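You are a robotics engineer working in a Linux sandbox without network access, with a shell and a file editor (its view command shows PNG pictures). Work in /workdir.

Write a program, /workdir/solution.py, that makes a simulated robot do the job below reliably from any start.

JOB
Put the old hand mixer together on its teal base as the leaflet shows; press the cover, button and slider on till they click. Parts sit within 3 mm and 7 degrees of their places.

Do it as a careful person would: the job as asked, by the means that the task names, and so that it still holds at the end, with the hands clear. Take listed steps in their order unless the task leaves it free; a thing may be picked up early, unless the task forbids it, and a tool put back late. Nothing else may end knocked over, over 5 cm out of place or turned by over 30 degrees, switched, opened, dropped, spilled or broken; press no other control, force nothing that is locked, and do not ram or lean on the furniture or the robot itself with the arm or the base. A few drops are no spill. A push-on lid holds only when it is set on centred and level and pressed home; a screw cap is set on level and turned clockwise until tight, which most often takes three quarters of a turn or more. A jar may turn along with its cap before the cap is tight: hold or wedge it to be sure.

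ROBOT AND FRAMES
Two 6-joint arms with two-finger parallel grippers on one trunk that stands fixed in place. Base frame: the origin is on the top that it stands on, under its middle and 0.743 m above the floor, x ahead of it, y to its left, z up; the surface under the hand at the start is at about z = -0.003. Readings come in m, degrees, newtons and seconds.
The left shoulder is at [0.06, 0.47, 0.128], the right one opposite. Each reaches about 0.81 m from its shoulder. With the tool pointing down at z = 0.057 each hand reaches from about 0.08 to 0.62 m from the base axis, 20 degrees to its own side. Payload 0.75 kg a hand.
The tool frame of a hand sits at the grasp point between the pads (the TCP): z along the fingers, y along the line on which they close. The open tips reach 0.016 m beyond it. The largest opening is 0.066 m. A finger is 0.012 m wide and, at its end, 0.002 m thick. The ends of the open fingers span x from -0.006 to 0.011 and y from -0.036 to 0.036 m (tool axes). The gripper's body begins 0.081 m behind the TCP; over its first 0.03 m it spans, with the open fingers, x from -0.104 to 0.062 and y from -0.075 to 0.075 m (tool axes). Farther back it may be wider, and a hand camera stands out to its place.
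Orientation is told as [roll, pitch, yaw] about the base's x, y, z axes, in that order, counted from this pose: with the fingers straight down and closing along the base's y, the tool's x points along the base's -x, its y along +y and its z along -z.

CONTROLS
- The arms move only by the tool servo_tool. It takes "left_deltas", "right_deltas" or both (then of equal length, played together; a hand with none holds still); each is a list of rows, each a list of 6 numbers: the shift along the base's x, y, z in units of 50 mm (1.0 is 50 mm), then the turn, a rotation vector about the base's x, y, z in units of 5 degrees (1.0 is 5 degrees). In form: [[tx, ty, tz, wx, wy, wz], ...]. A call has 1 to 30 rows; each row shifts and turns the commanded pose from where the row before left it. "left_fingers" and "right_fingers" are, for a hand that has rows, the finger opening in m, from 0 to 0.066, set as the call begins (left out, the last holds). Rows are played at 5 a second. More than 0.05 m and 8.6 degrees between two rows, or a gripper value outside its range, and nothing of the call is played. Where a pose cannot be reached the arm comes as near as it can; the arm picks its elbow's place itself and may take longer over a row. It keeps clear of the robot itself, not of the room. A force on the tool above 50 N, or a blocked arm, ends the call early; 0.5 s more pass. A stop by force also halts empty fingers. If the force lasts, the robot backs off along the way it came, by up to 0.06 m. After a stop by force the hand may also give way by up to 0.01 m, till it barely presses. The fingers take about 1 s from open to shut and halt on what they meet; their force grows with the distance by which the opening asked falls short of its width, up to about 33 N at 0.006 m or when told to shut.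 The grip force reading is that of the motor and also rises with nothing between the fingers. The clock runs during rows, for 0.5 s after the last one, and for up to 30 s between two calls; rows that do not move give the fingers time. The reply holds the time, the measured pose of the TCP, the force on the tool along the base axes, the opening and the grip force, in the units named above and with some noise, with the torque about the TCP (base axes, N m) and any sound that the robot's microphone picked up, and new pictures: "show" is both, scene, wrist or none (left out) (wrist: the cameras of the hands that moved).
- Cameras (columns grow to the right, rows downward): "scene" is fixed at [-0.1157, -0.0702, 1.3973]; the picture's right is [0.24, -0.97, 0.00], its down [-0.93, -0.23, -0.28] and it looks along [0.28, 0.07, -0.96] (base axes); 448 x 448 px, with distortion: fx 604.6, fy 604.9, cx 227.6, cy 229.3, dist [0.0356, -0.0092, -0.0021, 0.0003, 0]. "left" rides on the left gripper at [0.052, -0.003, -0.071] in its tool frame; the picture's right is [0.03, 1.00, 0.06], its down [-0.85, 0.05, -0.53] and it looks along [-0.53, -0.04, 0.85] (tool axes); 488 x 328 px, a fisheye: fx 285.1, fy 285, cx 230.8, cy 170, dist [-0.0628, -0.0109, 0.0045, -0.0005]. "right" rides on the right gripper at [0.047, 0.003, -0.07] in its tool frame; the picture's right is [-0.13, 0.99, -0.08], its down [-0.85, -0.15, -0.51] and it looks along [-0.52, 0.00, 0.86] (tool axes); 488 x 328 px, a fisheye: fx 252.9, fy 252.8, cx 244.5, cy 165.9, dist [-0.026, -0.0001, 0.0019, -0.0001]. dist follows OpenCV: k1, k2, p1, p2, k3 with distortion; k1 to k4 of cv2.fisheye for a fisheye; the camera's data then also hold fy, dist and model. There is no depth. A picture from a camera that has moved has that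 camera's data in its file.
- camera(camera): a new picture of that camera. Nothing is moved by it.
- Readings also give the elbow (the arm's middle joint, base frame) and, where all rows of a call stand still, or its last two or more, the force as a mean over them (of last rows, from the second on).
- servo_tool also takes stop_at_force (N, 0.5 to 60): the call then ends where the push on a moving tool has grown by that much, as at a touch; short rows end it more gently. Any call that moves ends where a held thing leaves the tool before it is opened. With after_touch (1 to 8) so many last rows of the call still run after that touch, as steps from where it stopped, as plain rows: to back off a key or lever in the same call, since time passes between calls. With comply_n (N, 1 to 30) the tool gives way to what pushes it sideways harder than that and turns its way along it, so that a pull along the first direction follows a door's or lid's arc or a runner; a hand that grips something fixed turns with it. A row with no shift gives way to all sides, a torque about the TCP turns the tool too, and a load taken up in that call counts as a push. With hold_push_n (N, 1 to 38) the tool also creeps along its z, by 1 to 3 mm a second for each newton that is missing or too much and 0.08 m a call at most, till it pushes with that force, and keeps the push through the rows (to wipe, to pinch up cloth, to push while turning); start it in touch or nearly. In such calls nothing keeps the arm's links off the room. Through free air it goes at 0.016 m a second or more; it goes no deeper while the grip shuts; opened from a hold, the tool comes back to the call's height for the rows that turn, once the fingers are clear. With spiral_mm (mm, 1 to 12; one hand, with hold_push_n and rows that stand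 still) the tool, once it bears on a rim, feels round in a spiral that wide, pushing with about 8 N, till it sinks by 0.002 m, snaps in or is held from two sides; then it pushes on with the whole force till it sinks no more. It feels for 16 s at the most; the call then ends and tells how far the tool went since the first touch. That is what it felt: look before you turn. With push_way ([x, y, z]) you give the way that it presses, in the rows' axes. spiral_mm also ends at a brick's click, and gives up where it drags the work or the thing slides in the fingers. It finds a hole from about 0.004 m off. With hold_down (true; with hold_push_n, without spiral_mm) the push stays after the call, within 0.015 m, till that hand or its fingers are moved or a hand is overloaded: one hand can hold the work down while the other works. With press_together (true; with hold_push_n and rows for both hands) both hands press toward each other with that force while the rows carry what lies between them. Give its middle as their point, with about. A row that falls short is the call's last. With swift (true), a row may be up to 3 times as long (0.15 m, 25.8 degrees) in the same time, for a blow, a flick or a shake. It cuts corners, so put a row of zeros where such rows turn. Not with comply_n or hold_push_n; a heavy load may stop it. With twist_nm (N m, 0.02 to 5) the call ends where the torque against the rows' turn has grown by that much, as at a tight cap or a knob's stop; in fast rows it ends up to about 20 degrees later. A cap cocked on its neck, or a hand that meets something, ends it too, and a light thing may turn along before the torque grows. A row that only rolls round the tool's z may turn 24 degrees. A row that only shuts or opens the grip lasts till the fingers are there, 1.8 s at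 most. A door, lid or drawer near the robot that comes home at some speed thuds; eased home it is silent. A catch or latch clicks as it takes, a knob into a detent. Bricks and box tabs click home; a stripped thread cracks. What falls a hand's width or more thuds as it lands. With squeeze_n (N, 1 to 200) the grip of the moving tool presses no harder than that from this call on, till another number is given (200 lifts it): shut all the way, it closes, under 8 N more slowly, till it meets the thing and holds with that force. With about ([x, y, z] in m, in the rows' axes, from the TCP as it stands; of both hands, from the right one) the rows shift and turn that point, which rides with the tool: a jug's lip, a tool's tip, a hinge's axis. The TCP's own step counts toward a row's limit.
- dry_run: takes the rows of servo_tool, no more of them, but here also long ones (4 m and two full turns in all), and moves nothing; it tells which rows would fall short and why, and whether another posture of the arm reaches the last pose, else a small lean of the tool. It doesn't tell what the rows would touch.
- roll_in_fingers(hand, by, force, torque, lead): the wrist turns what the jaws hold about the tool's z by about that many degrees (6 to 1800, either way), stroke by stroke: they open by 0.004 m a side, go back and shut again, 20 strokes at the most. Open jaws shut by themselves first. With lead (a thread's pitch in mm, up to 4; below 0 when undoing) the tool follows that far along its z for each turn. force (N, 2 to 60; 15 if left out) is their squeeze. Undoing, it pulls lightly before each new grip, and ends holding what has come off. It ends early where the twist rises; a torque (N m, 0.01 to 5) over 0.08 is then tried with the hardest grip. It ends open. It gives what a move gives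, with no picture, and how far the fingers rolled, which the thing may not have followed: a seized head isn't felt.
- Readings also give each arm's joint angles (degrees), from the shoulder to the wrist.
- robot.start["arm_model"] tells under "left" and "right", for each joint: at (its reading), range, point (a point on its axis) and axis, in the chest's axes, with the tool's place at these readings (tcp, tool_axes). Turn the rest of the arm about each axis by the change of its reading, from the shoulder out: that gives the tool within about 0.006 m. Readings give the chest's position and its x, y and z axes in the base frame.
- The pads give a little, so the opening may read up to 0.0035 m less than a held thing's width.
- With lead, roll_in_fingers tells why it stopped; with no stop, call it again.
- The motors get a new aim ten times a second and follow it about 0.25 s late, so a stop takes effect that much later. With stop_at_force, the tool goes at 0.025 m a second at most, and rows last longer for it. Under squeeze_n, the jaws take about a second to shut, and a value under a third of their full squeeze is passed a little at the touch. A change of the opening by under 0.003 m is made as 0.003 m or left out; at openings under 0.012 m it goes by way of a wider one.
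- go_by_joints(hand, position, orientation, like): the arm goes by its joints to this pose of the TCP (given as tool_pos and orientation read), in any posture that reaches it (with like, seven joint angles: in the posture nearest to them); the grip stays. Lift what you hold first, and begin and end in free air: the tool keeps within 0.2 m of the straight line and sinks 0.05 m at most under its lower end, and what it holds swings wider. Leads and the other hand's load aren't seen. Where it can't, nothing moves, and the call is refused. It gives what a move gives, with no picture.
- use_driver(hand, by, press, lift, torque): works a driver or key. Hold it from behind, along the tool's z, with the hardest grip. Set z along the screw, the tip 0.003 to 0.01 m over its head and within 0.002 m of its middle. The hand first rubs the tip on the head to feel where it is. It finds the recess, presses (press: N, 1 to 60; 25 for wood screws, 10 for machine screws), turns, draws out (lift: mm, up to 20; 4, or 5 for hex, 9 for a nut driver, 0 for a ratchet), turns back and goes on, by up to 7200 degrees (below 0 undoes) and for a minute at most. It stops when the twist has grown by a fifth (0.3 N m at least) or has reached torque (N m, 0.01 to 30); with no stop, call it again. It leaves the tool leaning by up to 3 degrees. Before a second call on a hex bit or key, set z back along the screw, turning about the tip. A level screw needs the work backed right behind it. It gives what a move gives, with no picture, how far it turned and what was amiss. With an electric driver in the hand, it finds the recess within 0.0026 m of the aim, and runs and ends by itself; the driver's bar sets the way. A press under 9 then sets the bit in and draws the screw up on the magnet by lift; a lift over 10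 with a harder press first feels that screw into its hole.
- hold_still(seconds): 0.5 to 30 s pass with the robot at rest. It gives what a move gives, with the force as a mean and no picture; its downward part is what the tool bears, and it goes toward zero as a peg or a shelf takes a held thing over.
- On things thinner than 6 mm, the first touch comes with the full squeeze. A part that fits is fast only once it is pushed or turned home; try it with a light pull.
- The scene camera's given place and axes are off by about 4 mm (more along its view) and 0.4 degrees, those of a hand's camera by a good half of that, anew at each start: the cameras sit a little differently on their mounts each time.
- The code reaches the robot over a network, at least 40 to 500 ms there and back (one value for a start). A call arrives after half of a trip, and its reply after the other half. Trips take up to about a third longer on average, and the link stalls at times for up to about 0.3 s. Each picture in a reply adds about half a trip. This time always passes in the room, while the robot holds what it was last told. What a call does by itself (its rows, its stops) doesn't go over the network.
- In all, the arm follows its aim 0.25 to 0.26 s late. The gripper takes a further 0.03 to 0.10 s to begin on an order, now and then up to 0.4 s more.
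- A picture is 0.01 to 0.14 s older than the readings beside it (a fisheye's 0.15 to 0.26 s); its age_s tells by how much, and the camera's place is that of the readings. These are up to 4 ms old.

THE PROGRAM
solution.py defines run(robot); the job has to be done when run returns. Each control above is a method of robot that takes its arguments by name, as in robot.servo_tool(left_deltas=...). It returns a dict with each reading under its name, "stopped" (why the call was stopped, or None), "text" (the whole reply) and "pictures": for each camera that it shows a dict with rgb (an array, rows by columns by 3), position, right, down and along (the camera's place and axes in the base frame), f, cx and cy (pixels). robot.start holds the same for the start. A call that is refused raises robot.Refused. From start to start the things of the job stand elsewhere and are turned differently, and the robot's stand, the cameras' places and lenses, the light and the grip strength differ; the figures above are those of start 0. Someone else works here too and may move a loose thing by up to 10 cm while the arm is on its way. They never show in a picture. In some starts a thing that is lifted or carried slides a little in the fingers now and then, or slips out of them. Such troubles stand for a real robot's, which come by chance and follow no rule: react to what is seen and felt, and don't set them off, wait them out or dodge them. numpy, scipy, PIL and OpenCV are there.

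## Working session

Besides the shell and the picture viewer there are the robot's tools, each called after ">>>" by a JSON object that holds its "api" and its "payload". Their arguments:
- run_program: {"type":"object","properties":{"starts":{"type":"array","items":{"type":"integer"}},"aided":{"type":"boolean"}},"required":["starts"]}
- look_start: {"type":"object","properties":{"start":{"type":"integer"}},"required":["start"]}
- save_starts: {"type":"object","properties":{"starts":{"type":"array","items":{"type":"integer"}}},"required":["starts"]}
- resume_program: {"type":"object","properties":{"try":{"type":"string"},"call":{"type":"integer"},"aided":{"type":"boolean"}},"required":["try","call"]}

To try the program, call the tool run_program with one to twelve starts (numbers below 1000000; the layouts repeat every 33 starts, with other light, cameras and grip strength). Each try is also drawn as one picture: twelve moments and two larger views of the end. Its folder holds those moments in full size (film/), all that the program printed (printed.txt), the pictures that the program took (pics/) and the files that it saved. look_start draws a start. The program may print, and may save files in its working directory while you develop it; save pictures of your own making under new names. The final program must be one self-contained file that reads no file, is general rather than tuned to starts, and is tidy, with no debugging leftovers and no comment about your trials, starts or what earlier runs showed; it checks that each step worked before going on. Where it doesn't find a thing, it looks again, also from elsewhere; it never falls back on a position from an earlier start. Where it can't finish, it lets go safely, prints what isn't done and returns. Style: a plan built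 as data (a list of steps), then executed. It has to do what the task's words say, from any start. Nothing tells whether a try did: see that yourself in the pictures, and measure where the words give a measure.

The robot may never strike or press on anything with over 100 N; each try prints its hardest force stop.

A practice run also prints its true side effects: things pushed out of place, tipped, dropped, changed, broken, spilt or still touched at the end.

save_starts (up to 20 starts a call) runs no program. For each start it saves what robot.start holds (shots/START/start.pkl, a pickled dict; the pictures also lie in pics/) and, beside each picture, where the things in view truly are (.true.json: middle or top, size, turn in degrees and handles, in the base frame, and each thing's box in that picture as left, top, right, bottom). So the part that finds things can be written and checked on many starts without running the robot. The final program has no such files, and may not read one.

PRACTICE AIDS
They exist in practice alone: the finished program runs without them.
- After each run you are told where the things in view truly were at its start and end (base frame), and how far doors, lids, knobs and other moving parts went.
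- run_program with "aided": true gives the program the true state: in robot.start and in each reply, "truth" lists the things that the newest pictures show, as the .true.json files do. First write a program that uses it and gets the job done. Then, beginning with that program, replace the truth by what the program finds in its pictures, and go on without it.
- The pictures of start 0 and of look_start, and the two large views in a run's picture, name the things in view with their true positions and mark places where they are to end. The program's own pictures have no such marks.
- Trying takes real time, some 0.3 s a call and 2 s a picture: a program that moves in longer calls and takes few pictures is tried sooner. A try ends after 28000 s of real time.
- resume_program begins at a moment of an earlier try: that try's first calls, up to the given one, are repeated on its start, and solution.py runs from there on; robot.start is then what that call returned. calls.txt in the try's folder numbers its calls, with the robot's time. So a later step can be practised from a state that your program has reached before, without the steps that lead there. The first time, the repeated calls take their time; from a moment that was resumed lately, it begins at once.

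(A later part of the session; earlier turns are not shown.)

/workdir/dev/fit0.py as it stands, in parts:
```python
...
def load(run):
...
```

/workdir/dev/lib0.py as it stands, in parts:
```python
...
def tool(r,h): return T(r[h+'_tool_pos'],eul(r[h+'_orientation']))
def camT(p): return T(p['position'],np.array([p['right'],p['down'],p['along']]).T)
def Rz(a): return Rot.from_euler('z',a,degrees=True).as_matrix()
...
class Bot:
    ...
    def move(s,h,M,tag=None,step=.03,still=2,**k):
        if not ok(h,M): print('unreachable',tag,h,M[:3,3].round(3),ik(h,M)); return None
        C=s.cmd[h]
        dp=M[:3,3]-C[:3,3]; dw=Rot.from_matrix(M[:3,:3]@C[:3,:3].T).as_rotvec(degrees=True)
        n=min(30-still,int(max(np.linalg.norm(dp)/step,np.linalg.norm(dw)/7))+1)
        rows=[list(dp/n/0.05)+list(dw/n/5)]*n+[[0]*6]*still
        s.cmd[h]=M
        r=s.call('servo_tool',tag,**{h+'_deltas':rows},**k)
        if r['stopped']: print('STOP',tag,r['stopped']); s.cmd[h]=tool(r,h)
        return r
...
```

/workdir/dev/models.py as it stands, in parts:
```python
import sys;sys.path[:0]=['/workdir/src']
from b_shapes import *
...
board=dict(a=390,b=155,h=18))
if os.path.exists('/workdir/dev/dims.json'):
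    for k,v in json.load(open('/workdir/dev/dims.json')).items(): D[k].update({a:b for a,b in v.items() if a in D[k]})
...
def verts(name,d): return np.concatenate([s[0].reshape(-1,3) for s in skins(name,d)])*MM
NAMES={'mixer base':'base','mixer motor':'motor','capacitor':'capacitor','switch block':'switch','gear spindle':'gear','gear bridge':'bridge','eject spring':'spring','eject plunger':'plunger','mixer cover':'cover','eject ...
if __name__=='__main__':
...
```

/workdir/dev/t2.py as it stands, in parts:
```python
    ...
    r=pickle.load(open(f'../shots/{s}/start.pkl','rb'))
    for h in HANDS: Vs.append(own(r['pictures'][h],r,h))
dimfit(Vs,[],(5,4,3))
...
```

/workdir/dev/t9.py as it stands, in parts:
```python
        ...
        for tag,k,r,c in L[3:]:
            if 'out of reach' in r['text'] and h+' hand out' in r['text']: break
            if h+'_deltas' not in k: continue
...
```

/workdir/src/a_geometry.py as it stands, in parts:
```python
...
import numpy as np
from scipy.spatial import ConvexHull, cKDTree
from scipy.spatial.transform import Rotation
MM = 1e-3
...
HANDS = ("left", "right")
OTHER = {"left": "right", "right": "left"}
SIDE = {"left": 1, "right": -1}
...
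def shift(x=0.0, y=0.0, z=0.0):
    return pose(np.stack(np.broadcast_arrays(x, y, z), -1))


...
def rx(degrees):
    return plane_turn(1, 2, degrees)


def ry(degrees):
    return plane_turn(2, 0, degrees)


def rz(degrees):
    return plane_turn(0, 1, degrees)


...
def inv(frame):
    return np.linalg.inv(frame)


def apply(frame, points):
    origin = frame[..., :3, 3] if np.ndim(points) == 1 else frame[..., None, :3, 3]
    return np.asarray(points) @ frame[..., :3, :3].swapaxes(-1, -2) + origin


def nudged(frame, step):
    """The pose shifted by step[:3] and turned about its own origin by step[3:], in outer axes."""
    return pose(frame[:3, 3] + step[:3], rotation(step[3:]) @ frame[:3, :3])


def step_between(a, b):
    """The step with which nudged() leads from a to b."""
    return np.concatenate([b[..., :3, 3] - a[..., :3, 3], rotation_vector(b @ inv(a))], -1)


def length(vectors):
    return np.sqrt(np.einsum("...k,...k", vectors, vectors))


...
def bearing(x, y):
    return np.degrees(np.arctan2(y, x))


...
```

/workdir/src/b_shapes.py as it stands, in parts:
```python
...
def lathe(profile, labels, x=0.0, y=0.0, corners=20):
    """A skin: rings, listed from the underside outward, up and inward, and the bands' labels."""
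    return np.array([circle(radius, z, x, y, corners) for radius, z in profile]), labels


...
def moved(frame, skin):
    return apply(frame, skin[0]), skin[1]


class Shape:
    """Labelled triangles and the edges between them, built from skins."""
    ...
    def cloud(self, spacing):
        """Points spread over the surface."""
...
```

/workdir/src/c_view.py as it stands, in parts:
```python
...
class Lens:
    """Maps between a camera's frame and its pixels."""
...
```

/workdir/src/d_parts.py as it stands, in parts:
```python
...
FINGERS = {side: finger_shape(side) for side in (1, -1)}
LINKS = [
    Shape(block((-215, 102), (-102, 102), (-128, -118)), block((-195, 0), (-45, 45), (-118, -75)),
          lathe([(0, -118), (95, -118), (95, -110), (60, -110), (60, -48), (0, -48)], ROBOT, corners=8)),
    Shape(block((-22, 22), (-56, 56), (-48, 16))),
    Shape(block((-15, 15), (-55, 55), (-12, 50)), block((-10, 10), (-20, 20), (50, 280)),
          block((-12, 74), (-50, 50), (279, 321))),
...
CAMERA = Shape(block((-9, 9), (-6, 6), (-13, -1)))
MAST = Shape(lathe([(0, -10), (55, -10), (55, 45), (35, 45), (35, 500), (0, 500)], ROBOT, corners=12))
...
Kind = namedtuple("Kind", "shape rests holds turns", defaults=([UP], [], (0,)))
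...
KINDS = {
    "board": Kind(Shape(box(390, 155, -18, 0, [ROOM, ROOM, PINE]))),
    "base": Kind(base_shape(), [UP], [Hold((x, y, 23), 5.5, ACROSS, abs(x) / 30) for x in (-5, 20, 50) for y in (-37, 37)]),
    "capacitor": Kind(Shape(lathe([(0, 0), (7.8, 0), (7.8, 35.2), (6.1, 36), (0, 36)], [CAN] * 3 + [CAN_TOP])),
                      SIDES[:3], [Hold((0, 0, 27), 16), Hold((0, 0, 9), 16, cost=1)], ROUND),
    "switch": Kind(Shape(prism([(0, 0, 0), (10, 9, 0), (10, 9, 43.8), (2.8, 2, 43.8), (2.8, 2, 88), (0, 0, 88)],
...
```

View /workdir/v/a.png

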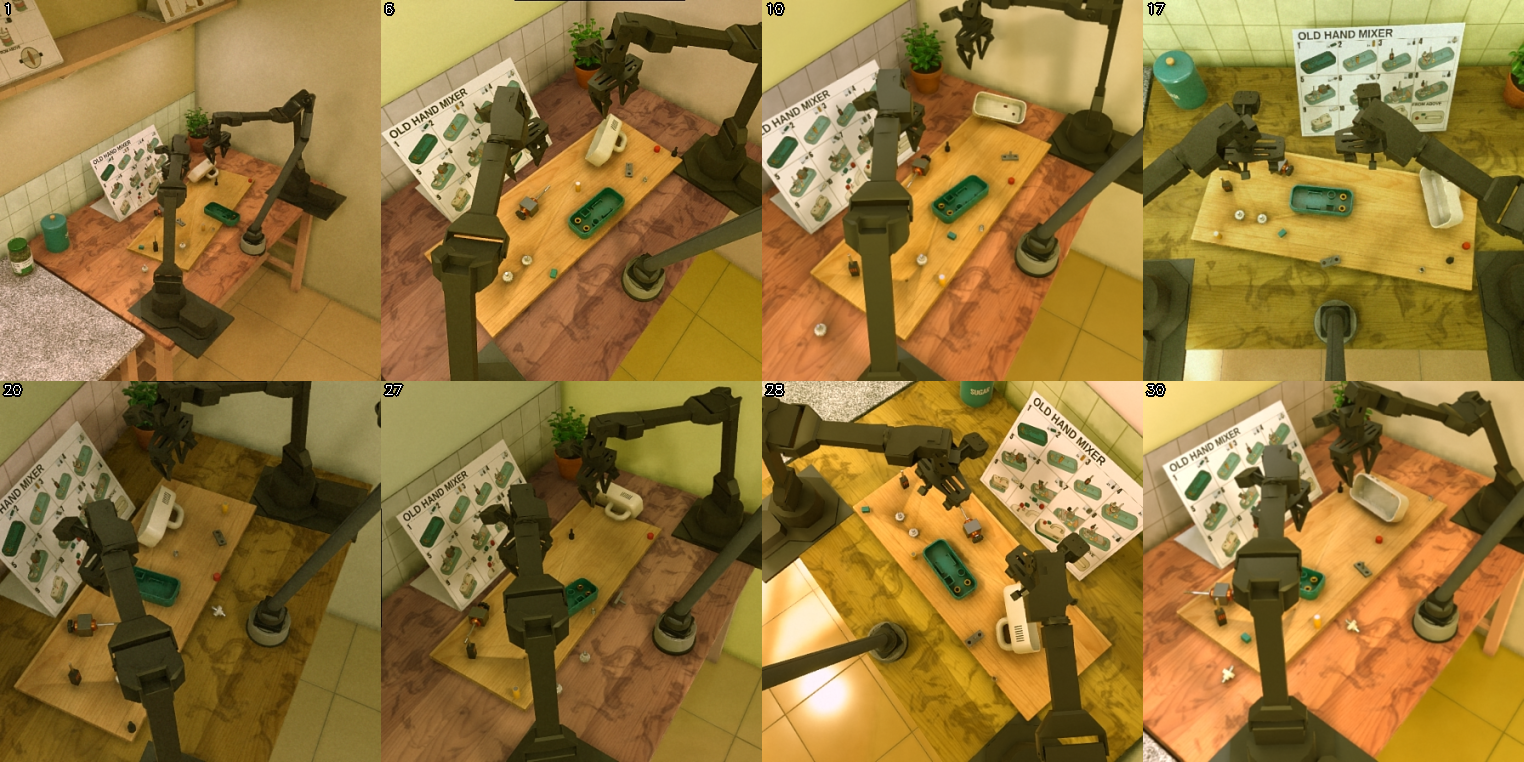

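```bash
cd /workdir/src && python3 - <<'E'
s=open('d_parts.py').read()
s=s.replace('''    "base": Kind(''','''    "leaflet": Kind(Shape(moved(shift(y=-95) @ rx(-28), box(210, 1.5, 0, 298, CARD)), box(210, 96, 0, 2, ROOM))),
    "base": Kind(''')
open('d_parts.py','w').write(s)
E
cat > f_belief.py <<'E'
from d_parts import *

# ---------------------------------------------------------------- what is known, and how well

def doubt(millimetres, degrees):
    return np.r_[np.broadcast_to(millimetres, 3) * MM, np.broadcast_to(degrees, 3)]


def adjoint(frame):
    """Turns a small motion given in a frame into the same motion given in the outer frame."""
    out = np.zeros((6, 6))
    out[:3, :3] = out[3:, 3:] = frame[:3, :3]
    out[:3, 3:] = np.radians(np.cross(frame[:3, 3], frame[:3, :3].T).T)
    return out


class Belief:
    """A Kalman filter over all that is estimated from pictures."""

    def __init__(self, size=144):
        self.spread = np.zeros((size, size))
        self.unknowns = []

    def correct(self, rows, misses):
        """Takes in readings of unit noise which say that rows @ (change of the estimates) = misses."""
        shared = self.spread @ rows.T
        gain = shared @ inv(rows @ shared + np.eye(len(rows)))
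        self.spread -= (gain @ shared.T + shared @ gain.T) / 2
        step = gain @ misses
        for unknown in self.unknowns:
            unknown.move(step[unknown.slots])


class Unknown:
    """Some numbers in the belief."""

    def __init__(self, belief, value, doubts):
        self.belief, self.value = belief, value
        self.slots = sum(len(unknown.slots) for unknown in belief.unknowns) + np.arange(len(doubts))
        belief.unknowns.append(self)
        self.loosen(np.diag(doubts))

    def loosen(self, doubts, keep=1.0):
        spread = self.belief.spread
        spread[self.slots] *= keep
        spread[:, self.slots] *= keep
        spread[np.ix_(self.slots, self.slots)] += doubts @ doubts.T

    def move(self, step):
        self.value = self.value + step


class Placed(Unknown):
    """A pose in the belief, relative to whatever carries it."""

    def __init__(self, belief, carrier, frame, doubts):
        super().__init__(belief, frame, doubts)
        self.carrier = carrier

    def move(self, step):
        self.value = self.value @ nudged(np.eye(4), step)

    def pose(self):
        return self.carrier.pose() @ self.value if self.carrier else self.value

    def sway(self):
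        """How it moves in the base frame with each number of the belief."""
        rows = self.carrier.sway() if self.carrier else np.zeros((6, len(self.belief.spread)))
        rows[:, self.slots] += adjoint(self.pose())
        return rows

    def put(self, frame, doubts, keep=0.0):
        """Sets the pose; the doubts are along the base's axes."""
        self.value = inv(self.carrier.pose()) @ frame if self.carrier else frame
        self.loosen(adjoint(pose(axes=frame[:3, :3].T)) * doubts, keep)

    def unsettle(self, doubts):
        self.put(self.pose(), doubts, keep=1.0)

    def pass_to(self, carrier):
        frame, rows = self.pose(), self.sway()
        if carrier:
            rows -= carrier.sway()
        change = np.eye(len(self.belief.spread))
        change[self.slots] = adjoint(inv(frame)) @ rows
        self.belief.spread = change @ self.belief.spread @ change.T
        self.carrier = carrier
        self.put(frame, doubt(0, 0), keep=1.0)


class Thing(Placed):
    """A thing of the job. The board and the parts share one scale, which differs from day to day."""

    def __init__(self, belief, kind, scale):
        super().__init__(belief, None, np.eye(4), doubt(0, 0))
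        self.kind, self.scale = kind, scale
        self.shape, self.rests, self.holds, self.turns = KINDS[kind]
        self.found = self.fitted = False
        self.misses = 0

    def size(self):
        return float(self.scale.value[0])

    def sized(self, frame=None):
        return (self.pose() if frame is None else frame) * ([self.size()] * 3 + [1])

    def middle(self):
        return apply(self.sized(), self.shape.middle)


# ---------------------------------------------------------------- the arms

UPPER_ARM, FOREARM, HAND = (0.06, 0.3), 0.3, 0.1997
LOWEST, HIGHEST = np.array([-150, -50, 24, -168, 14, -170]), np.array([150, 66, 152, 168, 122, 170])
TIP = shift(4.6 * MM, 0, 16 * MM)


def chain(joints):
    """The frames of an arm's links in the frame of its shoulder; the last one is the tool's."""
    q = np.moveaxis(joints, -1, 0)
    steps = (rz(0 * q[0]), rz(q[0]), ry(q[1]), shift(UPPER_ARM[0], 0, UPPER_ARM[1]) @ ry(q[2] - 90),
             shift(FOREARM - 0.1) @ rx(q[3]), shift(0.1) @ ry(q[4]), rx(q[5]) @ shift(HAND) @ ry(90))
    return np.array(list(itertools.accumulate(steps, np.matmul)))


def joints_for(tools):
    """The joint angles, elbow up, for tool poses in the frame of the shoulder."""
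    def corner(a, b, opposite):
        return np.degrees(np.arccos(np.clip((a * a + b * b - opposite ** 2) / (2 * a * b), -1, 1)))

    wrist = tools[..., :3, 3] - HAND * tools[..., :3, 2]
    far, upper, crook = length(wrist), np.hypot(*UPPER_ARM), bearing(*UPPER_ARM[::-1])
    waist = bearing(wrist[..., 0], wrist[..., 1])
    shoulder = bearing(wrist[..., 2], length(wrist[..., :2])) - corner(upper, far, FOREARM) - crook
    elbow = 180 - corner(upper, FOREARM, far) + crook
    rest = np.moveaxis(ry(90 - shoulder - elbow) @ rz(-waist) @ tools @ ry(-90), (-2, -1), (0, 1))
    return np.stack([waist, shoulder, elbow, bearing(-rest[2, 0], rest[1, 0]),
                     bearing(rest[0, 0], np.hypot(rest[1, 0], rest[2, 0])), bearing(rest[0, 2], rest[0, 1])], -1)


def joint_twists(links):
    axes = np.array([link[:3, axis] for link, axis in zip(links[1:], (2, 1, 1, 0, 1, 2))])
    return np.c_[np.radians(np.cross(links[1:, :3, 3], axes)), axes].T


def camera_pose(picture):
    axes = np.transpose([picture["right"], picture["down"], picture["along"]])
    return pose(picture["position"], Rotation.from_matrix(axes).as_matrix())


class Arm:
    """An arm as it truly stands: the motors' readings, corrected by what the pictures have shown."""
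    PLAY = np.array([0.05, 0.05, 0.06, 0.1, 0.1, 0.15])

    def __init__(self, belief, hand, start):
        self.hand, self.side = hand, SIDE[hand]
        self.signs = np.array([-self.side, 1, 1, -self.side, 1, -self.side])
        self.shoulder = shift(0.06, 0.47 * self.side, 0.128)
        self.stand = Placed(belief, None, self.shoulder, doubt((4, 4, 2), (0.35, 0.35, 0)))
        self.offsets = Unknown(belief, np.zeros(6), [0.8, 0.5, 0.6, 2, 2, 2.5])
        self.play = Unknown(belief, np.zeros(6), self.PLAY)
        self.read(start)
        self.seen_at = self.joints
        mount = inv(self.nominal(self.joints)) @ camera_pose(start["pictures"][hand])
        self.camera = Placed(belief, self, mount, doubt(2.3, 0.2))
        self.lens = Lens(start["pictures"][hand])

    def read(self, reply):
        """Takes the joint angles from a reply, refined by its finer reading of the tool's place."""
        joints = np.delete(reply[f"{self.hand}_joint angles"], 2) * self.signs
        links = self.shoulder @ chain(joints)
        rows = (adjoint(pose(-links[-1, :3, 3])) @ joint_twists(links))[:3] / MM
        miss = (reply[f"{self.hand}_tool_pos"] - links[-1, :3, 3]) / MM
        self.joints = joints + np.linalg.solve(rows.T @ rows + 3 * np.eye(6), rows.T @ miss)
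        self.opening = reply[f"{self.hand}_opening"]

    def refresh_play(self):
        """The play in the joints falls anew as the arm moves."""
        keep = np.exp(-length(self.joints - self.seen_at) / 25)
        self.play.value = self.play.value * keep
        self.play.loosen(np.diag(self.PLAY) * np.sqrt(1 - keep ** 2), keep)
        self.seen_at = self.joints

    def nominal(self, joints):
        return self.shoulder @ chain(joints)[-1]

    def links(self, joints=None):
        return self.stand.value @ chain((self.joints if joints is None else joints) + self.offsets.value + self.play.value)

    def pose(self, joints=None):
        return self.links(joints)[-1]

    def sway(self):
        rows = self.stand.sway()
        rows[:, self.offsets.slots] = rows[:, self.play.slots] = joint_twists(self.links())
        return rows

    def solve(self, tools):
        return joints_for(inv(self.stand.value) @ tools) - self.offsets.value - self.play.value

    def leeway(self, joints):
        """How far (degrees) a posture is from the joints' limits and from swinging the elbow out over the table's side."""
        elbow = apply(rz(joints[..., 0]) @ ry(joints[..., 1]), (UPPER_ARM[0], 0, UPPER_ARM[1]))
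        return np.minimum(np.minimum(joints - LOWEST, HIGHEST - joints).min(-1), 300 * (0.085 - self.side * elbow[..., 1]))

    def bodies(self, joints=None, opening=None):
        """Its shapes with their frames: the two fingers, the camera, then the links from the stand out."""
        links = self.links(joints)
        opening = self.opening if opening is None else opening
        return [*((FINGERS[side], links[-1] @ shift(y=side * opening / 2)) for side in (1, -1)),
                (CAMERA, links[-1] @ self.camera.value), *zip(LINKS, links)]
E
cat > h_space.py <<'E'
from g_world import *

# ---------------------------------------------------------------- free space

OPEN = 0.066
ROOMY = 0.03


def hand_cloud(arm, opening):
    """Points on a hand in its tool frame, and the room that each must keep; the fingertips may go closest."""
    points = [apply(arm.camera.value, CAMERA.cloud(8 * MM)), LINKS[-1].cloud(14 * MM)]
    for side, finger in FINGERS.items():
        fine, coarse = finger.cloud(3 * MM), finger.cloud(7 * MM)
        points.append(np.r_[fine[fine[:, 2] > 0], coarse[coarse[:, 2] <= 0]] + (0, side * opening / 2, 0))
    points = np.concatenate(points)
    return points, 1.2 * MM + 0.055 * (TIP[2, 3] - points[:, 2])


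class Space:
    """All that an arm has to keep clear of."""

    def __init__(self, world, arm, opening=None, without=(), load=None, other=True, extra=()):
        """load: a thing and its pose in the tool frame (else what the hand holds); other: whether the other arm counts."""
        self.arm, self.board, self.table = arm, world.board, world.table()
        self.hand, self.room = hand_cloud(arm, arm.opening if opening is None else opening)
        held = world.held_by(arm)
        thing, frame = load or (held, held and held.value)
        if thing and thing not in without:
            points = apply(thing.sized(frame), thing.shape.cloud(thing.shape.radius / 8))
            self.hand, self.room = np.r_[self.hand, points], np.r_[self.room, np.full(len(points), 2 * MM)]
        mate = world.mate(arm)
        things = [each for each in world.parts if each.found and each not in (thing, *without) and each.carrier is not arm
                  and (other or each.carrier is not mate)]
        placed = [(MAST, np.eye(4)), (LINKS[0], arm.stand.value), (LINKS[0], mate.stand.value), *world.scenery()]
        clouds = [apply(each.sized(), each.shape.cloud(2.5 * MM)) for each in things]
        if other:
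            placed += mate.bodies()[4:-1]
            clouds.append(apply(mate.pose(), hand_cloud(mate, mate.opening)[0]))
        clouds += [apply(frame, shape.cloud(14 * MM)) for shape, frame in placed]
        self.tree = cKDTree(np.concatenate([*clouds, *extra]), balanced_tree=False)

    def distances(self, points, far=ROOMY):
        local = abs(apply(inv(self.board.sized()), points) - self.board.shape.middle) - np.ptp(self.board.shape.points, axis=0) / 2
        board = length(np.maximum(local, 0)) + np.minimum(local.max(-1), 0)
        rest = self.tree.query(points, eps=0.15, distance_upper_bound=far + 0.01)[0]
        return np.minimum(np.minimum(board, rest), points[..., 2] - self.table)

    def hand_gap(self, tools, far=ROOMY):
        return np.minimum((self.distances(apply(tools, self.hand), far) - self.room).min(-1), far)

    def gap(self, joints, far=ROOMY):
        """The room that is left round the arm in these postures, up to `far`."""
        links = self.arm.links(joints)
        points = np.concatenate([apply(links[number], LINKS[number].cloud(25 * MM)) for number in (3, 4, 5)], -2)
        turret = apply(inv(self.arm.stand.value) @ links[-1], self.hand[::4])
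        turret[..., 2] = np.maximum(turret[..., 2] - 0.04, 0)
        return np.min([self.hand_gap(links[-1], far), self.distances(points, far + 0.01).min(-1) - 0.016,
                       length(turret).min(-1) - 0.085], axis=0)

    def passable(self, start, end, gaps):
        """Whether the joints can go straight from start to end; near a tight end less room is asked for."""
        travel = abs(end - start) @ [0.009, 0.009, 0.007, 0.004, 0.004, 0.002] / 1.5
        shares = np.linspace(0, 1, int(travel / 0.014) + 3)[1:-1]
        needed = np.minimum(np.minimum(gaps[0] + 0.1 * travel * shares, gaps[1] + 0.1 * travel * (1 - shares)) - 2 * MM, 0.012)
        return all((self.gap(start + shares[first::4, None] * (end - start), 0.013) > needed[first::4]).all()
                   for first in (2, 0, 1, 3) if first < len(shares))

    def route(self, goal):
        """Postures that lead from where the arm is to the goal, or None."""
        arm, dice = self.arm, np.random.default_rng(1)
        ends = np.array([arm.joints, goal])
        stops = [arm.solve(shift(z=rise) @ tool @ shift(z=-back)) for tool in arm.pose(ends)
                 for rise, back in ((0.04, 0), (0.1, 0), (0.16, 0), (0.03, 0.05), (0.1, 0.05))]
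        verdicts = {}
        nodes, gaps = ends, self.gap(ends)
        for spread in (0.5, 1, 1.5):
            stops += [ends[0] + dice.choice([0, 0.5, 1], 6) * (ends[1] - ends[0]) * (number % 3 == 2) if number % 3 == 2
                      else ends[number % 3] for number in range(0)]
            blends = np.r_[np.zeros((6, 6)), np.ones((6, 6)), dice.choice([0, 0.5, 1], (8, 6))]
            scattered = ends[0] + blends * (ends[1] - ends[0]) + spread * dice.normal(
                [10 * arm.side, -22, 5, 0, 0, 0], [15, 10, 15, 10, 10, 10], blends.shape)
            fresh = np.r_[stops, scattered] if len(nodes) == 2 else scattered
            fresh = fresh[arm.leeway(fresh) > 0]
            room = self.gap(fresh, 0.02)
            nodes, gaps = np.r_[nodes, fresh[room > 0.014]], np.r_[gaps, room[room > 0.014]]
            costs = length((nodes[:, None] - nodes) * [1, 1, 0.8, 0.4, 0.4, 0.25]) + 3
            while True:
                for edge, good in verdicts.items():
                    costs[edge] *= good
                before = dijkstra(costs, indices=0, return_predecessors=True)[1]
                if before[1] < 0:
                    break
                way = [1]
                while way[0]:
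                    way.insert(0, before[way[0]])
                for edge in zip(way, way[1:]):
                    if edge not in verdicts:
                        verdicts[edge] = self.passable(*nodes[list(edge)], gaps[list(edge)])
                    if not verdicts[edge]:
                        break
                else:
                    return nodes[way]
        return None
E
python3 - <<'E'
s=open('h_space.py').read()
a=s.index("            stops += [ends[0] + dice");b=s.index("            blends =")
open('h_space.py','w').write(s[:a]+s[b:])
s=open('a_geometry.py').read()
open('a_geometry.py','w').write(s.replace("from scipy.spatial import","from scipy.sparse.csgraph import dijkstra\nfrom scipy.spatial import"))
E
cat > g_world.py <<'E'
from f_belief import *

# ---------------------------------------------------------------- the work place

PARTS = ("base", "cover", "motor", "switch", "bridge", "gear", "gear", "capacitor", "plunger", "button", "slider", "spring")
POT = Shape(lathe([(0, 0), (90, 0), (90, 260), (0, 260)], ROOM, corners=12))


class World:
    """The arms and the things, as far as they are known."""

    def __init__(self, start):
        self.belief = Belief()
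        self.arms = {hand: Arm(self.belief, hand, start) for hand in HANDS}
        self.scale = Unknown(self.belief, np.array([0.97]), [0.03])
        self.board = Thing(self.belief, "board", self.scale)
        self.leaflet = Thing(self.belief, "leaflet", Unknown(self.belief, np.ones(1), [0.0]))
        self.parts = [Thing(self.belief, kind, self.scale) for kind in PARTS]
        self.base = self.parts[0]

    def mate(self, arm):
        return self.arms[OTHER[arm.hand]]

    def held_by(self, arm):
        return next((part for part in self.parts if part.carrier is arm), None)

    def table(self):
        return self.board.value[2, 3] - 18 * MM * self.board.size()

    def scenery(self):
        """The leaflet, and the pots that stand in the corners to either side of it."""
        x, y = self.leaflet.value[:2, 3]
        return [(self.leaflet.shape, self.leaflet.value), *((POT, shift(x + 0.02, y + side * 0.52, self.table())) for side in (1, -1))]
E
cat > i_motion.py <<'E'
from h_space import *

# ---------------------------------------------------------------- moving the arms

ROW = np.array([0.05] * 3 + [5.0] * 3)
DOWN = ry(180)


class Trouble(Exception):
    """A step did not go as it should."""


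def sag(joints):
    """By how much (degrees) the soft joints give under the arm's own weight."""
    links = chain(joints * [0, 1, 1, 1, 1, 1])
    elbow, wrist, tool = (links[number][..., 0, 3] for number in (3, 5, 6))
    forearm = 1.8 * (wrist - elbow) + 0.5 * (tool - wrist)
    return np.stack([0 * elbow, forearm + 3.3 * elbow, forearm, *[0 * elbow] * 3], -1)


class Driver:
    """Plays paths on the robot. It leads each joint by what sag and friction will take from it."""

    def __init__(self, robot, world):
        self.robot, self.world = robot, world
        self.orders = dict.fromkeys(HANDS)
        self.leads = {hand: np.outer([-1, 1], [0.25, 0.5, 0.35, 0, 0, 0.2]) for hand in HANDS}
        self.synced = set()
        self.reply = robot.start

    def call(self, name, **arguments):
        self.reply = getattr(self.robot, name)(**arguments)
        for arm in self.world.arms.values():
            arm.read(self.reply)
        return self.reply

    def sync(self, arm):
        """Gives the arm an absolute order, from which the following rows count."""
        joints = arm.joints - sag(arm.joints)
        order = self.orders[arm.hand] = arm.nominal(joints)
        self.call("go_by_joints", hand=arm.hand, position=order[:3, 3].tolist(),
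                  orientation=Rotation.from_matrix((order @ DOWN)[:3, :3]).as_euler("xyz", degrees=True).tolist(),
                  like=np.insert(joints * arm.signs, 2, 0).tolist())
        self.synced.add(arm.hand)

    def play(self, arm, orders, fingers=None, **options):
        """Sends tool poses as rows; tells whether all of them were played."""
        if fingers is not None:
            options[f"{arm.hand}_fingers"] = float(np.clip(fingers, 0, OPEN))
        for first in range(0, len(orders), 30):
            poses = np.r_[[self.orders[arm.hand]], orders[first:first + 30]]
            reply = self.call("servo_tool", **{f"{arm.hand}_deltas": (step_between(poses[:-1], poses[1:]) / ROW).tolist()}, **options)
            self.orders[arm.hand] = poses[-1]
            if reply["stopped"] or "out of reach" in reply["text"]:
                self.orders[arm.hand] = arm.nominal(arm.joints)
                self.synced.discard(arm.hand)
                return False
        return True

    def follow(self, arm, postures, speed=1.0, free=True, push=0.0, rest=0, **options):
        """Goes through the postures, easing in and out. push: degrees by which the joints are to press beyond them."""
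        way = np.r_[[arm.joints], postures]
        dense = np.concatenate([np.linspace(a, b, 8, endpoint=False) for a, b in zip(way, way[1:])] + [way[-1:]])
        tools = arm.nominal(dense)
        steps = step_between(tools[:-1], tools[1:])
        effort = np.r_[0, np.cumsum(np.maximum(length(steps[:, :3]) / 0.04, length(steps[:, 3:]) / 6.5))] / speed
        count = int(effort[-1] + 2.5)
        pace = np.cumsum(np.minimum(np.minimum(np.arange(count) + 1.2, 0.8 * np.arange(count)[::-1] + 0.5), 2))
        path = np.transpose([np.interp(pace / pace[-1] * effort[-1], effort, joint) for joint in dense.T])
        senses = np.array(list(itertools.accumulate(np.diff(np.r_[way[:1], path], axis=0) / 0.04,
                                                    lambda sense, step: np.clip(sense + step, -1, 1), initial=np.zeros(6))))[1:]
        shares = np.stack([1 - senses, 1 + senses], 1) / 2
        orders = arm.nominal(path - sag(path) + (shares * self.leads[arm.hand]).sum(1) + push)
        done = self.play(arm, np.r_[orders, orders[-1:].repeat(rest, 0)], **options)
        if done and free:
            self.leads[arm.hand] += 0.4 * (shares[-1] > 0.9) * np.clip(path[-1] - arm.joints, -0.5, 0.5)
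        return done

    def travel(self, arm, goal, fingers=None, without=()):
        """Takes the arm to a posture by a free way."""
        if arm.hand not in self.synced:
            self.sync(arm)
        way = Space(self.world, arm, max(arm.opening, fingers or 0), without).route(goal)
        if way is None:
            raise Trouble(f"the {arm.hand} arm has no free way")
        if not self.follow(arm, way[1:], 0.7 if self.world.held_by(arm) else 1.0, rest=1, fingers=fingers):
            raise Trouble(f"the {arm.hand} arm was held up on its way")

    def glide(self, arm, tool, speed=0.3, **options):
        """Takes the tool to a pose in a straight line."""
        start = arm.pose()
        step = step_between(start, tool)
        return self.follow(arm, arm.solve(np.array([nudged(start, step * share) for share in np.linspace(0.2, 1, 5)])), speed, **options)

    def settle(self, arm, tool, point=TIP[:3, 3], within=0.5 * MM):
        """Brings a point of the tool to rest close to where that pose has it; gives the distance left."""
        for _ in range(6):
            miss = apply(arm.pose(), point) - apply(tool, point)
            if length(miss * [1, 1, 0.6]) < within or not self.glide(arm, tool):
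                break
        return length(apply(arm.pose(), point) - apply(tool, point))

    def grip(self, arm, opening, **options):
        self.play(arm, self.orders[arm.hand][None].repeat(2, 0), opening, **options)
E
cat > ../dev/aid.py <<'E'
"""dev helpers: truth-fed world and logging robot"""
import sys;sys.path[:0]=['/workdir/src','/workdir/dev','/workdir']
import os;os.environ.setdefault('OPENBLAS_NUM_THREADS','1')
import pickle,time
from i_motion import *
np.set_printoptions(precision=1,suppress=True,linewidth=200)
U=np.array([MM]*3+[1]*3)
NAMES={'mixer base':'base','mixer motor':'motor','capacitor':'capacitor','switch block':'switch','gear spindle':'gear','gear bridge':'bridge','eject spring':'spring','eject plunger':'plunger','mixer cover':'cover','eject button':'button','speed slider':'slider','pine work board':'board','mixer leaflet':'leaflet'}
MID=dict(motor=(-26.5,0,18.5),cover=(0,0,52.3),slider=(0,0,7),switch=(0,0,44),leaflet=(0,0,132.5))
def mid(k): return np.array(MID[k])*MM if k in MID else KINDS[k].shape.middle
def tpose(t,s):
    k=NAMES[t['name']];return pose(t['centre'])@rz(t['yaw'])@rx(t['tilt'] if t['tilt']>20 else 0)@pose(-mid(k)*(1 if k=='leaflet' else s))
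def feed(w,truth):
    s=[t['size'][0]/.78 for t in truth if 'board' in t['name']][0];w.scale.value=np.array([s]);left=[w.board,w.leaflet]+list(w.parts)
    for t in truth:
        if t['name'] in NAMES:
            p=next(p for p in left if p.kind==NAMES[t['name']]);left.remove(p);p.put(tpose(t,s),doubt(1,1));p.found=True
def tof(p,truth):
    return min((t for t in truth if NAMES.get(t['name'])==p.kind),key=lambda t:length(p.middle()-t['centre']),default=None)
def calibrate(w):
    CAL=pickle.load(open('/workdir/dev/cal13.pkl','rb'))
    for h,a in w.arms.items():
        x=CAL[h];S0=shift(.06,SIDE[h]*.47,0);a.stand.value=nudged(S0,x[12:18]*U)@inv(S0)@a.shoulder;a.offsets.value=x[:6]*a.signs;a.camera.value=nudged(a.camera.value,x[6:12]*U)
class Rec:
    def __init__(s,robot): s.robot=robot;s.start=robot.start;s.Refused=robot.Refused;s.log=[('start',{},robot.start,None)];s.tag=None
    def __getattr__(s,name):
        def f(**k):
            r=getattr(s.robot,name)(**k);s.log.append((s.tag,dict(k,call=name),r,None))
            odd=[l for l in r['text'].split('\n') if not l.startswith(('t:','left_','right_','chest','left joints','right joints'))]
            if odd and name!='camera': print(f'   #{len(s.log)-1}',' | '.join(odd)[:400])
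            return r
        return f
    def save(s): pickle.dump(s.log,open('log.pkl','wb'))
E
cat > ../solution.py <<'E'
import sys; sys.path.insert(0,'/workdir/dev')
from aid import *
def run(robot):
    r=Rec(robot);w=World(r.start);feed(w,r.start['truth']);d=Driver(r,w);rng=np.random.default_rng(0);data=[]
    for a in w.arms.values(): d.travel(a,a.solve(shift(.3,.35*a.side,.22)@DOWN))
    for a in list(w.arms.values())[:1]:
        for i in range(14):
            while True:
                T=shift(rng.uniform(.15,.45),a.side*rng.uniform(-.08,.35),rng.uniform(.12,.17))@rz(rng.uniform(-120,120))@rx(rng.normal()*(i%2)*20)@DOWN
                if a.leeway(a.solve(T))>5 and Space(w,a).gap(a.solve(T))>.025: break
            d.travel(a,a.solve(T));e=[]
            def rec(k): data.append((k,joints_for(inv(a.shoulder)@d.orders[a.hand]),a.joints,a.solve(T),d.reply));e.append(step_between(T,a.pose())[:3]/MM)
            rec(0);T=shift(z=-.02)@T;d.glide(a,T);rec(1)
            for k in range(3): d.glide(a,T);rec(2)
            T=shift(z=-.004)@T;d.glide(a,T);rec(3)
            d.call('hold_still',seconds=1);rec(4)
            print(*e)
        with np.printoptions(precision=2): print(d.leads[a.hand])
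    pickle.dump(data,open('data.pkl','wb'));print(time.process_time())
E
```

```text
(no output)
```

>>> {"api": "run_program", "payload": {"starts": [13,9], "aided": true}}

```text
start 13: the program ran to its end; ended at 183 s after 102 calls; force stops 0; side effects: none; picture: runs/012_start13/film.png
truly, at the start (base frame, m): mixer base middle [0.258, -0.062, 0.032], turned 146.0 degrees; mixer motor middle [0.379, 0.156, 0.035], turned -55.0 degrees; capacitor middle [0.228, 0.353, 0.035], turned -60.0 degrees; switch block middle [0.308, 0.328, 0.061], turned -152.0 degrees; gear spindle middle [0.229, 0.177, 0.024], turned 89.0 degrees; gear spindle middle [0.226, 0.242, 0.024], turned -82.0 degrees; gear bridge middle [0.169, -0.272, 0.033], turned -144.0 degrees; eject spring middle [0.241, -0.258, 0.024], turned 75.0 degrees; eject plunger middle [0.334, -0.363, 0.036], turned -83.0 degrees; mixer cover middle [0.375, -0.229, 0.069], turned 80.0 degrees; eject button middle [0.453, -0.267, 0.025], turned 122.0 degrees; speed slider middle [0.347, 0.316, 0.024], turned 124.0 degrees; pine work board middle [0.304, -0.023, 0.008], turned -87.0 degrees; mixer leaflet middle [0.596, -0.036, 0.132], turned -90.0 degrees
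truly, at the end (base frame, m): mixer base middle [0.258, -0.062, 0.032], turned 146.0 degrees; mixer motor middle [0.379, 0.156, 0.035], turned -55.0 degrees; capacitor middle [0.228, 0.353, 0.035], turned -60.0 degrees; switch block middle [0.308, 0.328, 0.061], turned -152.0 degrees; gear spindle middle [0.229, 0.177, 0.024], turned 89.0 degrees; gear spindle middle [0.226, 0.242, 0.024], turned -82.0 degrees; gear bridge middle [0.169, -0.272, 0.033], turned -144.0 degrees; eject spring middle [0.241, -0.258, 0.024], turned 75.0 degrees; eject plunger middle [0.334, -0.363, 0.036], turned -83.0 degrees; mixer cover middle [0.375, -0.229, 0.069], turned 80.0 degrees; eject button middle [0.453, -0.267, 0.025], turned 122.0 degrees; speed slider middle [0.347, 0.316, 0.024], turned 124.0 degrees; lid middle [0.581, 0.511, 0.137], turned -113.0 degrees; mixer leaflet middle [0.596, -0.036, 0.132], turned -90.0 degrees; pine work board middle [0.304, -0.023, 0.008], turned -87.0 degrees; pot of basil middle [0.594, -0.528, 0.124], turned 110.0 degrees
[0.3 0.2 2.7] [-0.4 -0.6  0.5] [-0.2 -0.3 -0.1] [-0.2 -0.1 -0.1] [-0.3 -0.   0.4] [-0.3 -0.2 -0.5] [-0.2 -0.2 -0.6]
[-0.4  0.4 -2.5] [-0.5  0.3 -0.8] [-1.2  0.  -1.9] [ 1.4 -0.2  1. ] [ 1.   0.5 -0.3] [-0.1 -1.4 -1.1] [-0.1 -1.3 -1.2]
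[-0.8  0.1  0.5] [-0.2 -0.6 -1.4] [0.1 0.9 0.9] [-0.4 -0.1 -0.8] [ 0.2  0.6 -0.8] [-0.4 -0.7 -0.2] [-0.5 -0.7 -0.3]
[-0.1 -0.1 -0.4] [-0.4  0.1 -1. ] [ 0.1 -0.  -1.7] [-0.6 -0.7 -0.9] [-0.   0.1  0.5] [-0.1 -0.7  0.5] [-0.1 -0.7  0.5]
[-0.2 -1.3  4.5] [ 0.5 -0.6  4.2] [-0.2  0.3  1.7] [-0.2  0.3  0.5] [0.2 0.3 0.5] [-0.3 -1.   2. ] [-0.3 -1.   2. ]
[ 1.3 -0.1 -2.5] [ 0.5  0.3 -0.7] [-0.   0.2 -0.5] [ 0.5  0.2 -1.2] [0.  0.1 0.4] [ 0.2  0.  -0.7] [ 0.2  0.  -0.8]
[-0.6 -0.2 -0.9] [ 0.1 -1.   2.1] [-0.   0.2  0.4] [-0.6 -0.1 -1.8] [ 0.1  0.5 -0.6] [-0.4 -0.2 -0.9] [-0.5 -0.2 -0.9]
[0.3 0.5 0.6] [ 0.2 -0.1  0.5] [-0.8 -0.5 -3.1] [-0.5 -0.1 -1.5] [ 0.4  0.6 -1. ] [-1.1  0.3 -1.2] [-1.4  0.1 -1.3]
[-0.1  1.3  1.2] [ 0.3 -0.2  0.9] [ 0.1  0.8 -1.8] [-0.5  0.1 -0. ] [0.9 0.1 1.1] [0.4 0.2 0.4] [0.4 0.2 0.2]
[-0.4  0.2 -0.5] [-0.1 -1.2  1.8] [ 0.6 -0.7  1.7] [-0.  -0.6  0.2] [-0.4  0.3  0.3] [-1.   0.4 -1. ] [-1.   0.4 -1. ]
[ 0.4 -1.1  1.2] [ 0.6  0.1 -2.5] [ 0.  -0.  -2.5] [ 0.   0.2 -1.1] [ 0.3  0.4 -1.1] [ 0.   0.3 -0.3] [ 0.1  0.3 -0.3]
[ 0.2 -0.2  0.2] [ 0.8  0.  -1.3] [0.8 0.5 0.5] [-0.1 -0.3 -1. ] [ 0.   0.  -1.6] [ 0.4 -0.1 -0.6] [ 0.4 -0.1 -0.6]
[ 0.  -0.6  1.4] [-0.3 -0.2 -0.4] [ 0.  -0.1  0.9] [-0.8 -0.1 -1.2] [-0.2 -0.  -0.4] [-0.4 -0.2  0. ] [-0.4 -0.2 -0. ]
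[-2.1 -0.3  0.1] [-1.1  0.  -0.3] [-1.  -0.1 -0.1] [-0.  -0.1  0.5] [ 0.1  1.5 -0.7] [ 0.8 -0.   0.2] [ 0.8 -0.   0.2]
[[-0.25 -0.82 -0.45 -0.42 -0.09 -0.22]
 [ 0.48  0.45  0.45  0.07  0.09  0.47]]
2.039857496

start 9: the program ran to its end; ended at 163 s after 102 calls; force stops 0; side effects: none; picture: runs/012_start9/film.png
truly, at the start (base frame, m): mixer base middle [0.319, -0.045, 0.024], turned 167.0 degrees; mixer motor middle [0.359, 0.241, 0.027], turned -14.0 degrees; capacitor middle [0.232, -0.214, 0.026], turned 172.0 degrees; switch block middle [0.33, 0.294, 0.052], turned -117.0 degrees; gear spindle middle [0.227, 0.154, 0.015], turned 138.0 degrees; gear spindle middle [0.405, 0.397, 0.011], turned 132.0 degrees; gear bridge middle [0.276, -0.342, 0.024], turned -133.0 degrees; eject spring middle [0.345, -0.411, 0.015], turned -35.0 degrees; eject plunger middle [0.211, -0.162, 0.027], turned 15.0 degrees; mixer cover middle [0.38, -0.284, 0.061], turned 85.0 degrees; eject button middle [0.188, -0.184, 0.016], turned 71.0 degrees; speed slider middle [0.198, 0.082, 0.015], turned 56.0 degrees; pine work board middle [0.308, -0.045, -0.001], turned -85.0 degrees; mixer leaflet middle [0.586, 0.074, 0.123], turned -88.0 degrees
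truly, at the end (base frame, m): mixer base middle [0.319, -0.045, 0.024], turned 167.0 degrees; mixer motor middle [0.359, 0.241, 0.027], turned -14.0 degrees; capacitor middle [0.232, -0.214, 0.026], turned 172.0 degrees; switch block middle [0.33, 0.294, 0.052], turned -117.0 degrees; gear spindle middle [0.227, 0.154, 0.015], turned 138.0 degrees; gear spindle middle [0.405, 0.397, 0.011], turned 132.0 degrees; gear bridge middle [0.276, -0.342, 0.024], turned -133.0 degrees; eject spring middle [0.345, -0.411, 0.015], turned -35.0 degrees; eject plunger middle [0.211, -0.162, 0.027], turned 15.0 degrees; mixer cover middle [0.38, -0.284, 0.061], turned 85.0 degrees; eject button middle [0.188, -0.184, 0.016], turned 71.0 degrees; speed slider middle [0.198, 0.082, 0.015], turned 56.0 degrees; pine work board middle [0.308, -0.045, -0.001], turned -85.0 degrees; mixer leaflet middle [0.586, 0.074, 0.123], turned -88.0 degrees; lid middle [0.575, 0.574, 0.124], turned -79.0 degrees; canister middle [0.575, 0.574, 0.054], turned -79.0 degrees
[-0.9  1.2  1.8] [-0.3  1.   0.6] [ 0.5  0.3 -0.3] [-0.2 -0.4 -0.2] [ 0.2 -0.4 -0.2] [-0.4  1.2  0.4] [-0.3  1.2  0.4]
[-0.5 -2.3  0. ] [-0.  -0.5 -3.2] [ 0.3 -0.3  0. ] [ 0.4  0.1 -0.2] [ 0.3  0.  -0.2] [0.1 0.5 0.2] [0.1 0.5 0.1]
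[-1.9 -0.6  1.7] [ 0.6  0.7 -0.9] [0.6 0.9 0.6] [ 0.  -0.3 -1.2] [-0.8  0.4  0.6] [-0.5  0.  -0.5] [-0.5  0.  -0.6]
[ 0.9  1.  -0.5] [ 1.2  0.7 -0.5] [ 0.1  0.8 -1.1] [ 0.8 -0.1  0.4] [ 0.4 -0.1  0.5] [0.1 0.2 0.2] [0.1 0.2 0.2]
[-2.4 -1.9  3.3] [-0.7 -1.   2.6] [ 0.4 -1.3  0.9] [ 0.7 -1.   0. ] [-0.  -0.3 -2.7] [-0.  -0.3  1.7] [-0.  -0.3  1.7]
[ 0.4 -2.  -0.7] [-0.   0.2 -0.4] [ 0.9  0.8 -0.7] [ 0.6  0.7 -0.4] [-0.7  0.9 -0.4] [ 0.2  1.3 -0.2] [ 0.3  1.1 -1.5]
[ 0.2 -0.4  0.2] [ 1.4 -0.5  1.7] [-0.5 -0.6 -1.2] [ 0.5  0.8 -1. ] [-0.3 -0.2 -0.7] [-0.2 -1.3  1.9] [-0.4 -0.8  1.2]
[-2.3 -1.7  0.9] [ 0.8 -0.4  1.8] [0.6 0.6 1.3] [-0.2  0.3 -1.3] [-0.1 -1.2  2.2] [-1.1  0.8 -2. ] [-1.1  0.8 -2.1]
[ 1.  -0.1  1.1] [ 0.2 -0.2 -1.9] [-0.2  0.1 -1.5] [-0.9  0.  -0.6] [0.8 0.1 0.9] [-0.6  0.8 -0.6] [-0.6  0.8 -0.6]
[-0.1  1.1  0. ] [-0.2 -0.7 -0.6] [-0.4 -0.4  0.6] [0.3 0.4 1. ] [-0.6 -0.8  0.7] [-0.6 -1.   1.3] [-0.6 -1.   1.3]
[ 0.1 -0.7  0.6] [-0.5  0.3 -1.5] [-0.2  0.1  0.7] [0.  0.5 2.3] [-0.6 -0.1  0.4] [ 0.5 -0.2 -2.5] [ 0.5 -0.2 -2.5]
[-0.2  1.3 -1.3] [-0.3 -0.2 -2.4] [-1.2  0.  -1.8] [-1.7  0.2 -1.5] [-0.8  0.3  0.3] [-0.4 -0.  -0.1] [-0.4 -0.  -0.1]
[-0.7 -0.8  1.6] [ 0.8 -0.2  0.3] [ 0.   0.4 -0.2] [ 0.   0.4 -0.2] [0.3 0.3 0.7] [-0.1 -0.2  0.8] [-0.1 -0.2  0.7]
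[-0.8  1.5  0.3] [-1.  -0.2 -1.6] [-0.8 -0.4  1.1] [-1.1  0.5 -1.7] [0.4 0.9 0.4] [-1.5 -1.5 -0.7] [-1.5 -1.5 -0.8]
[[-0.43 -0.66 -0.17  0.04 -0.55 -0.45]
 [ 0.27  0.25  0.73  0.18 -0.06 -0.08]]
2.252535649
```

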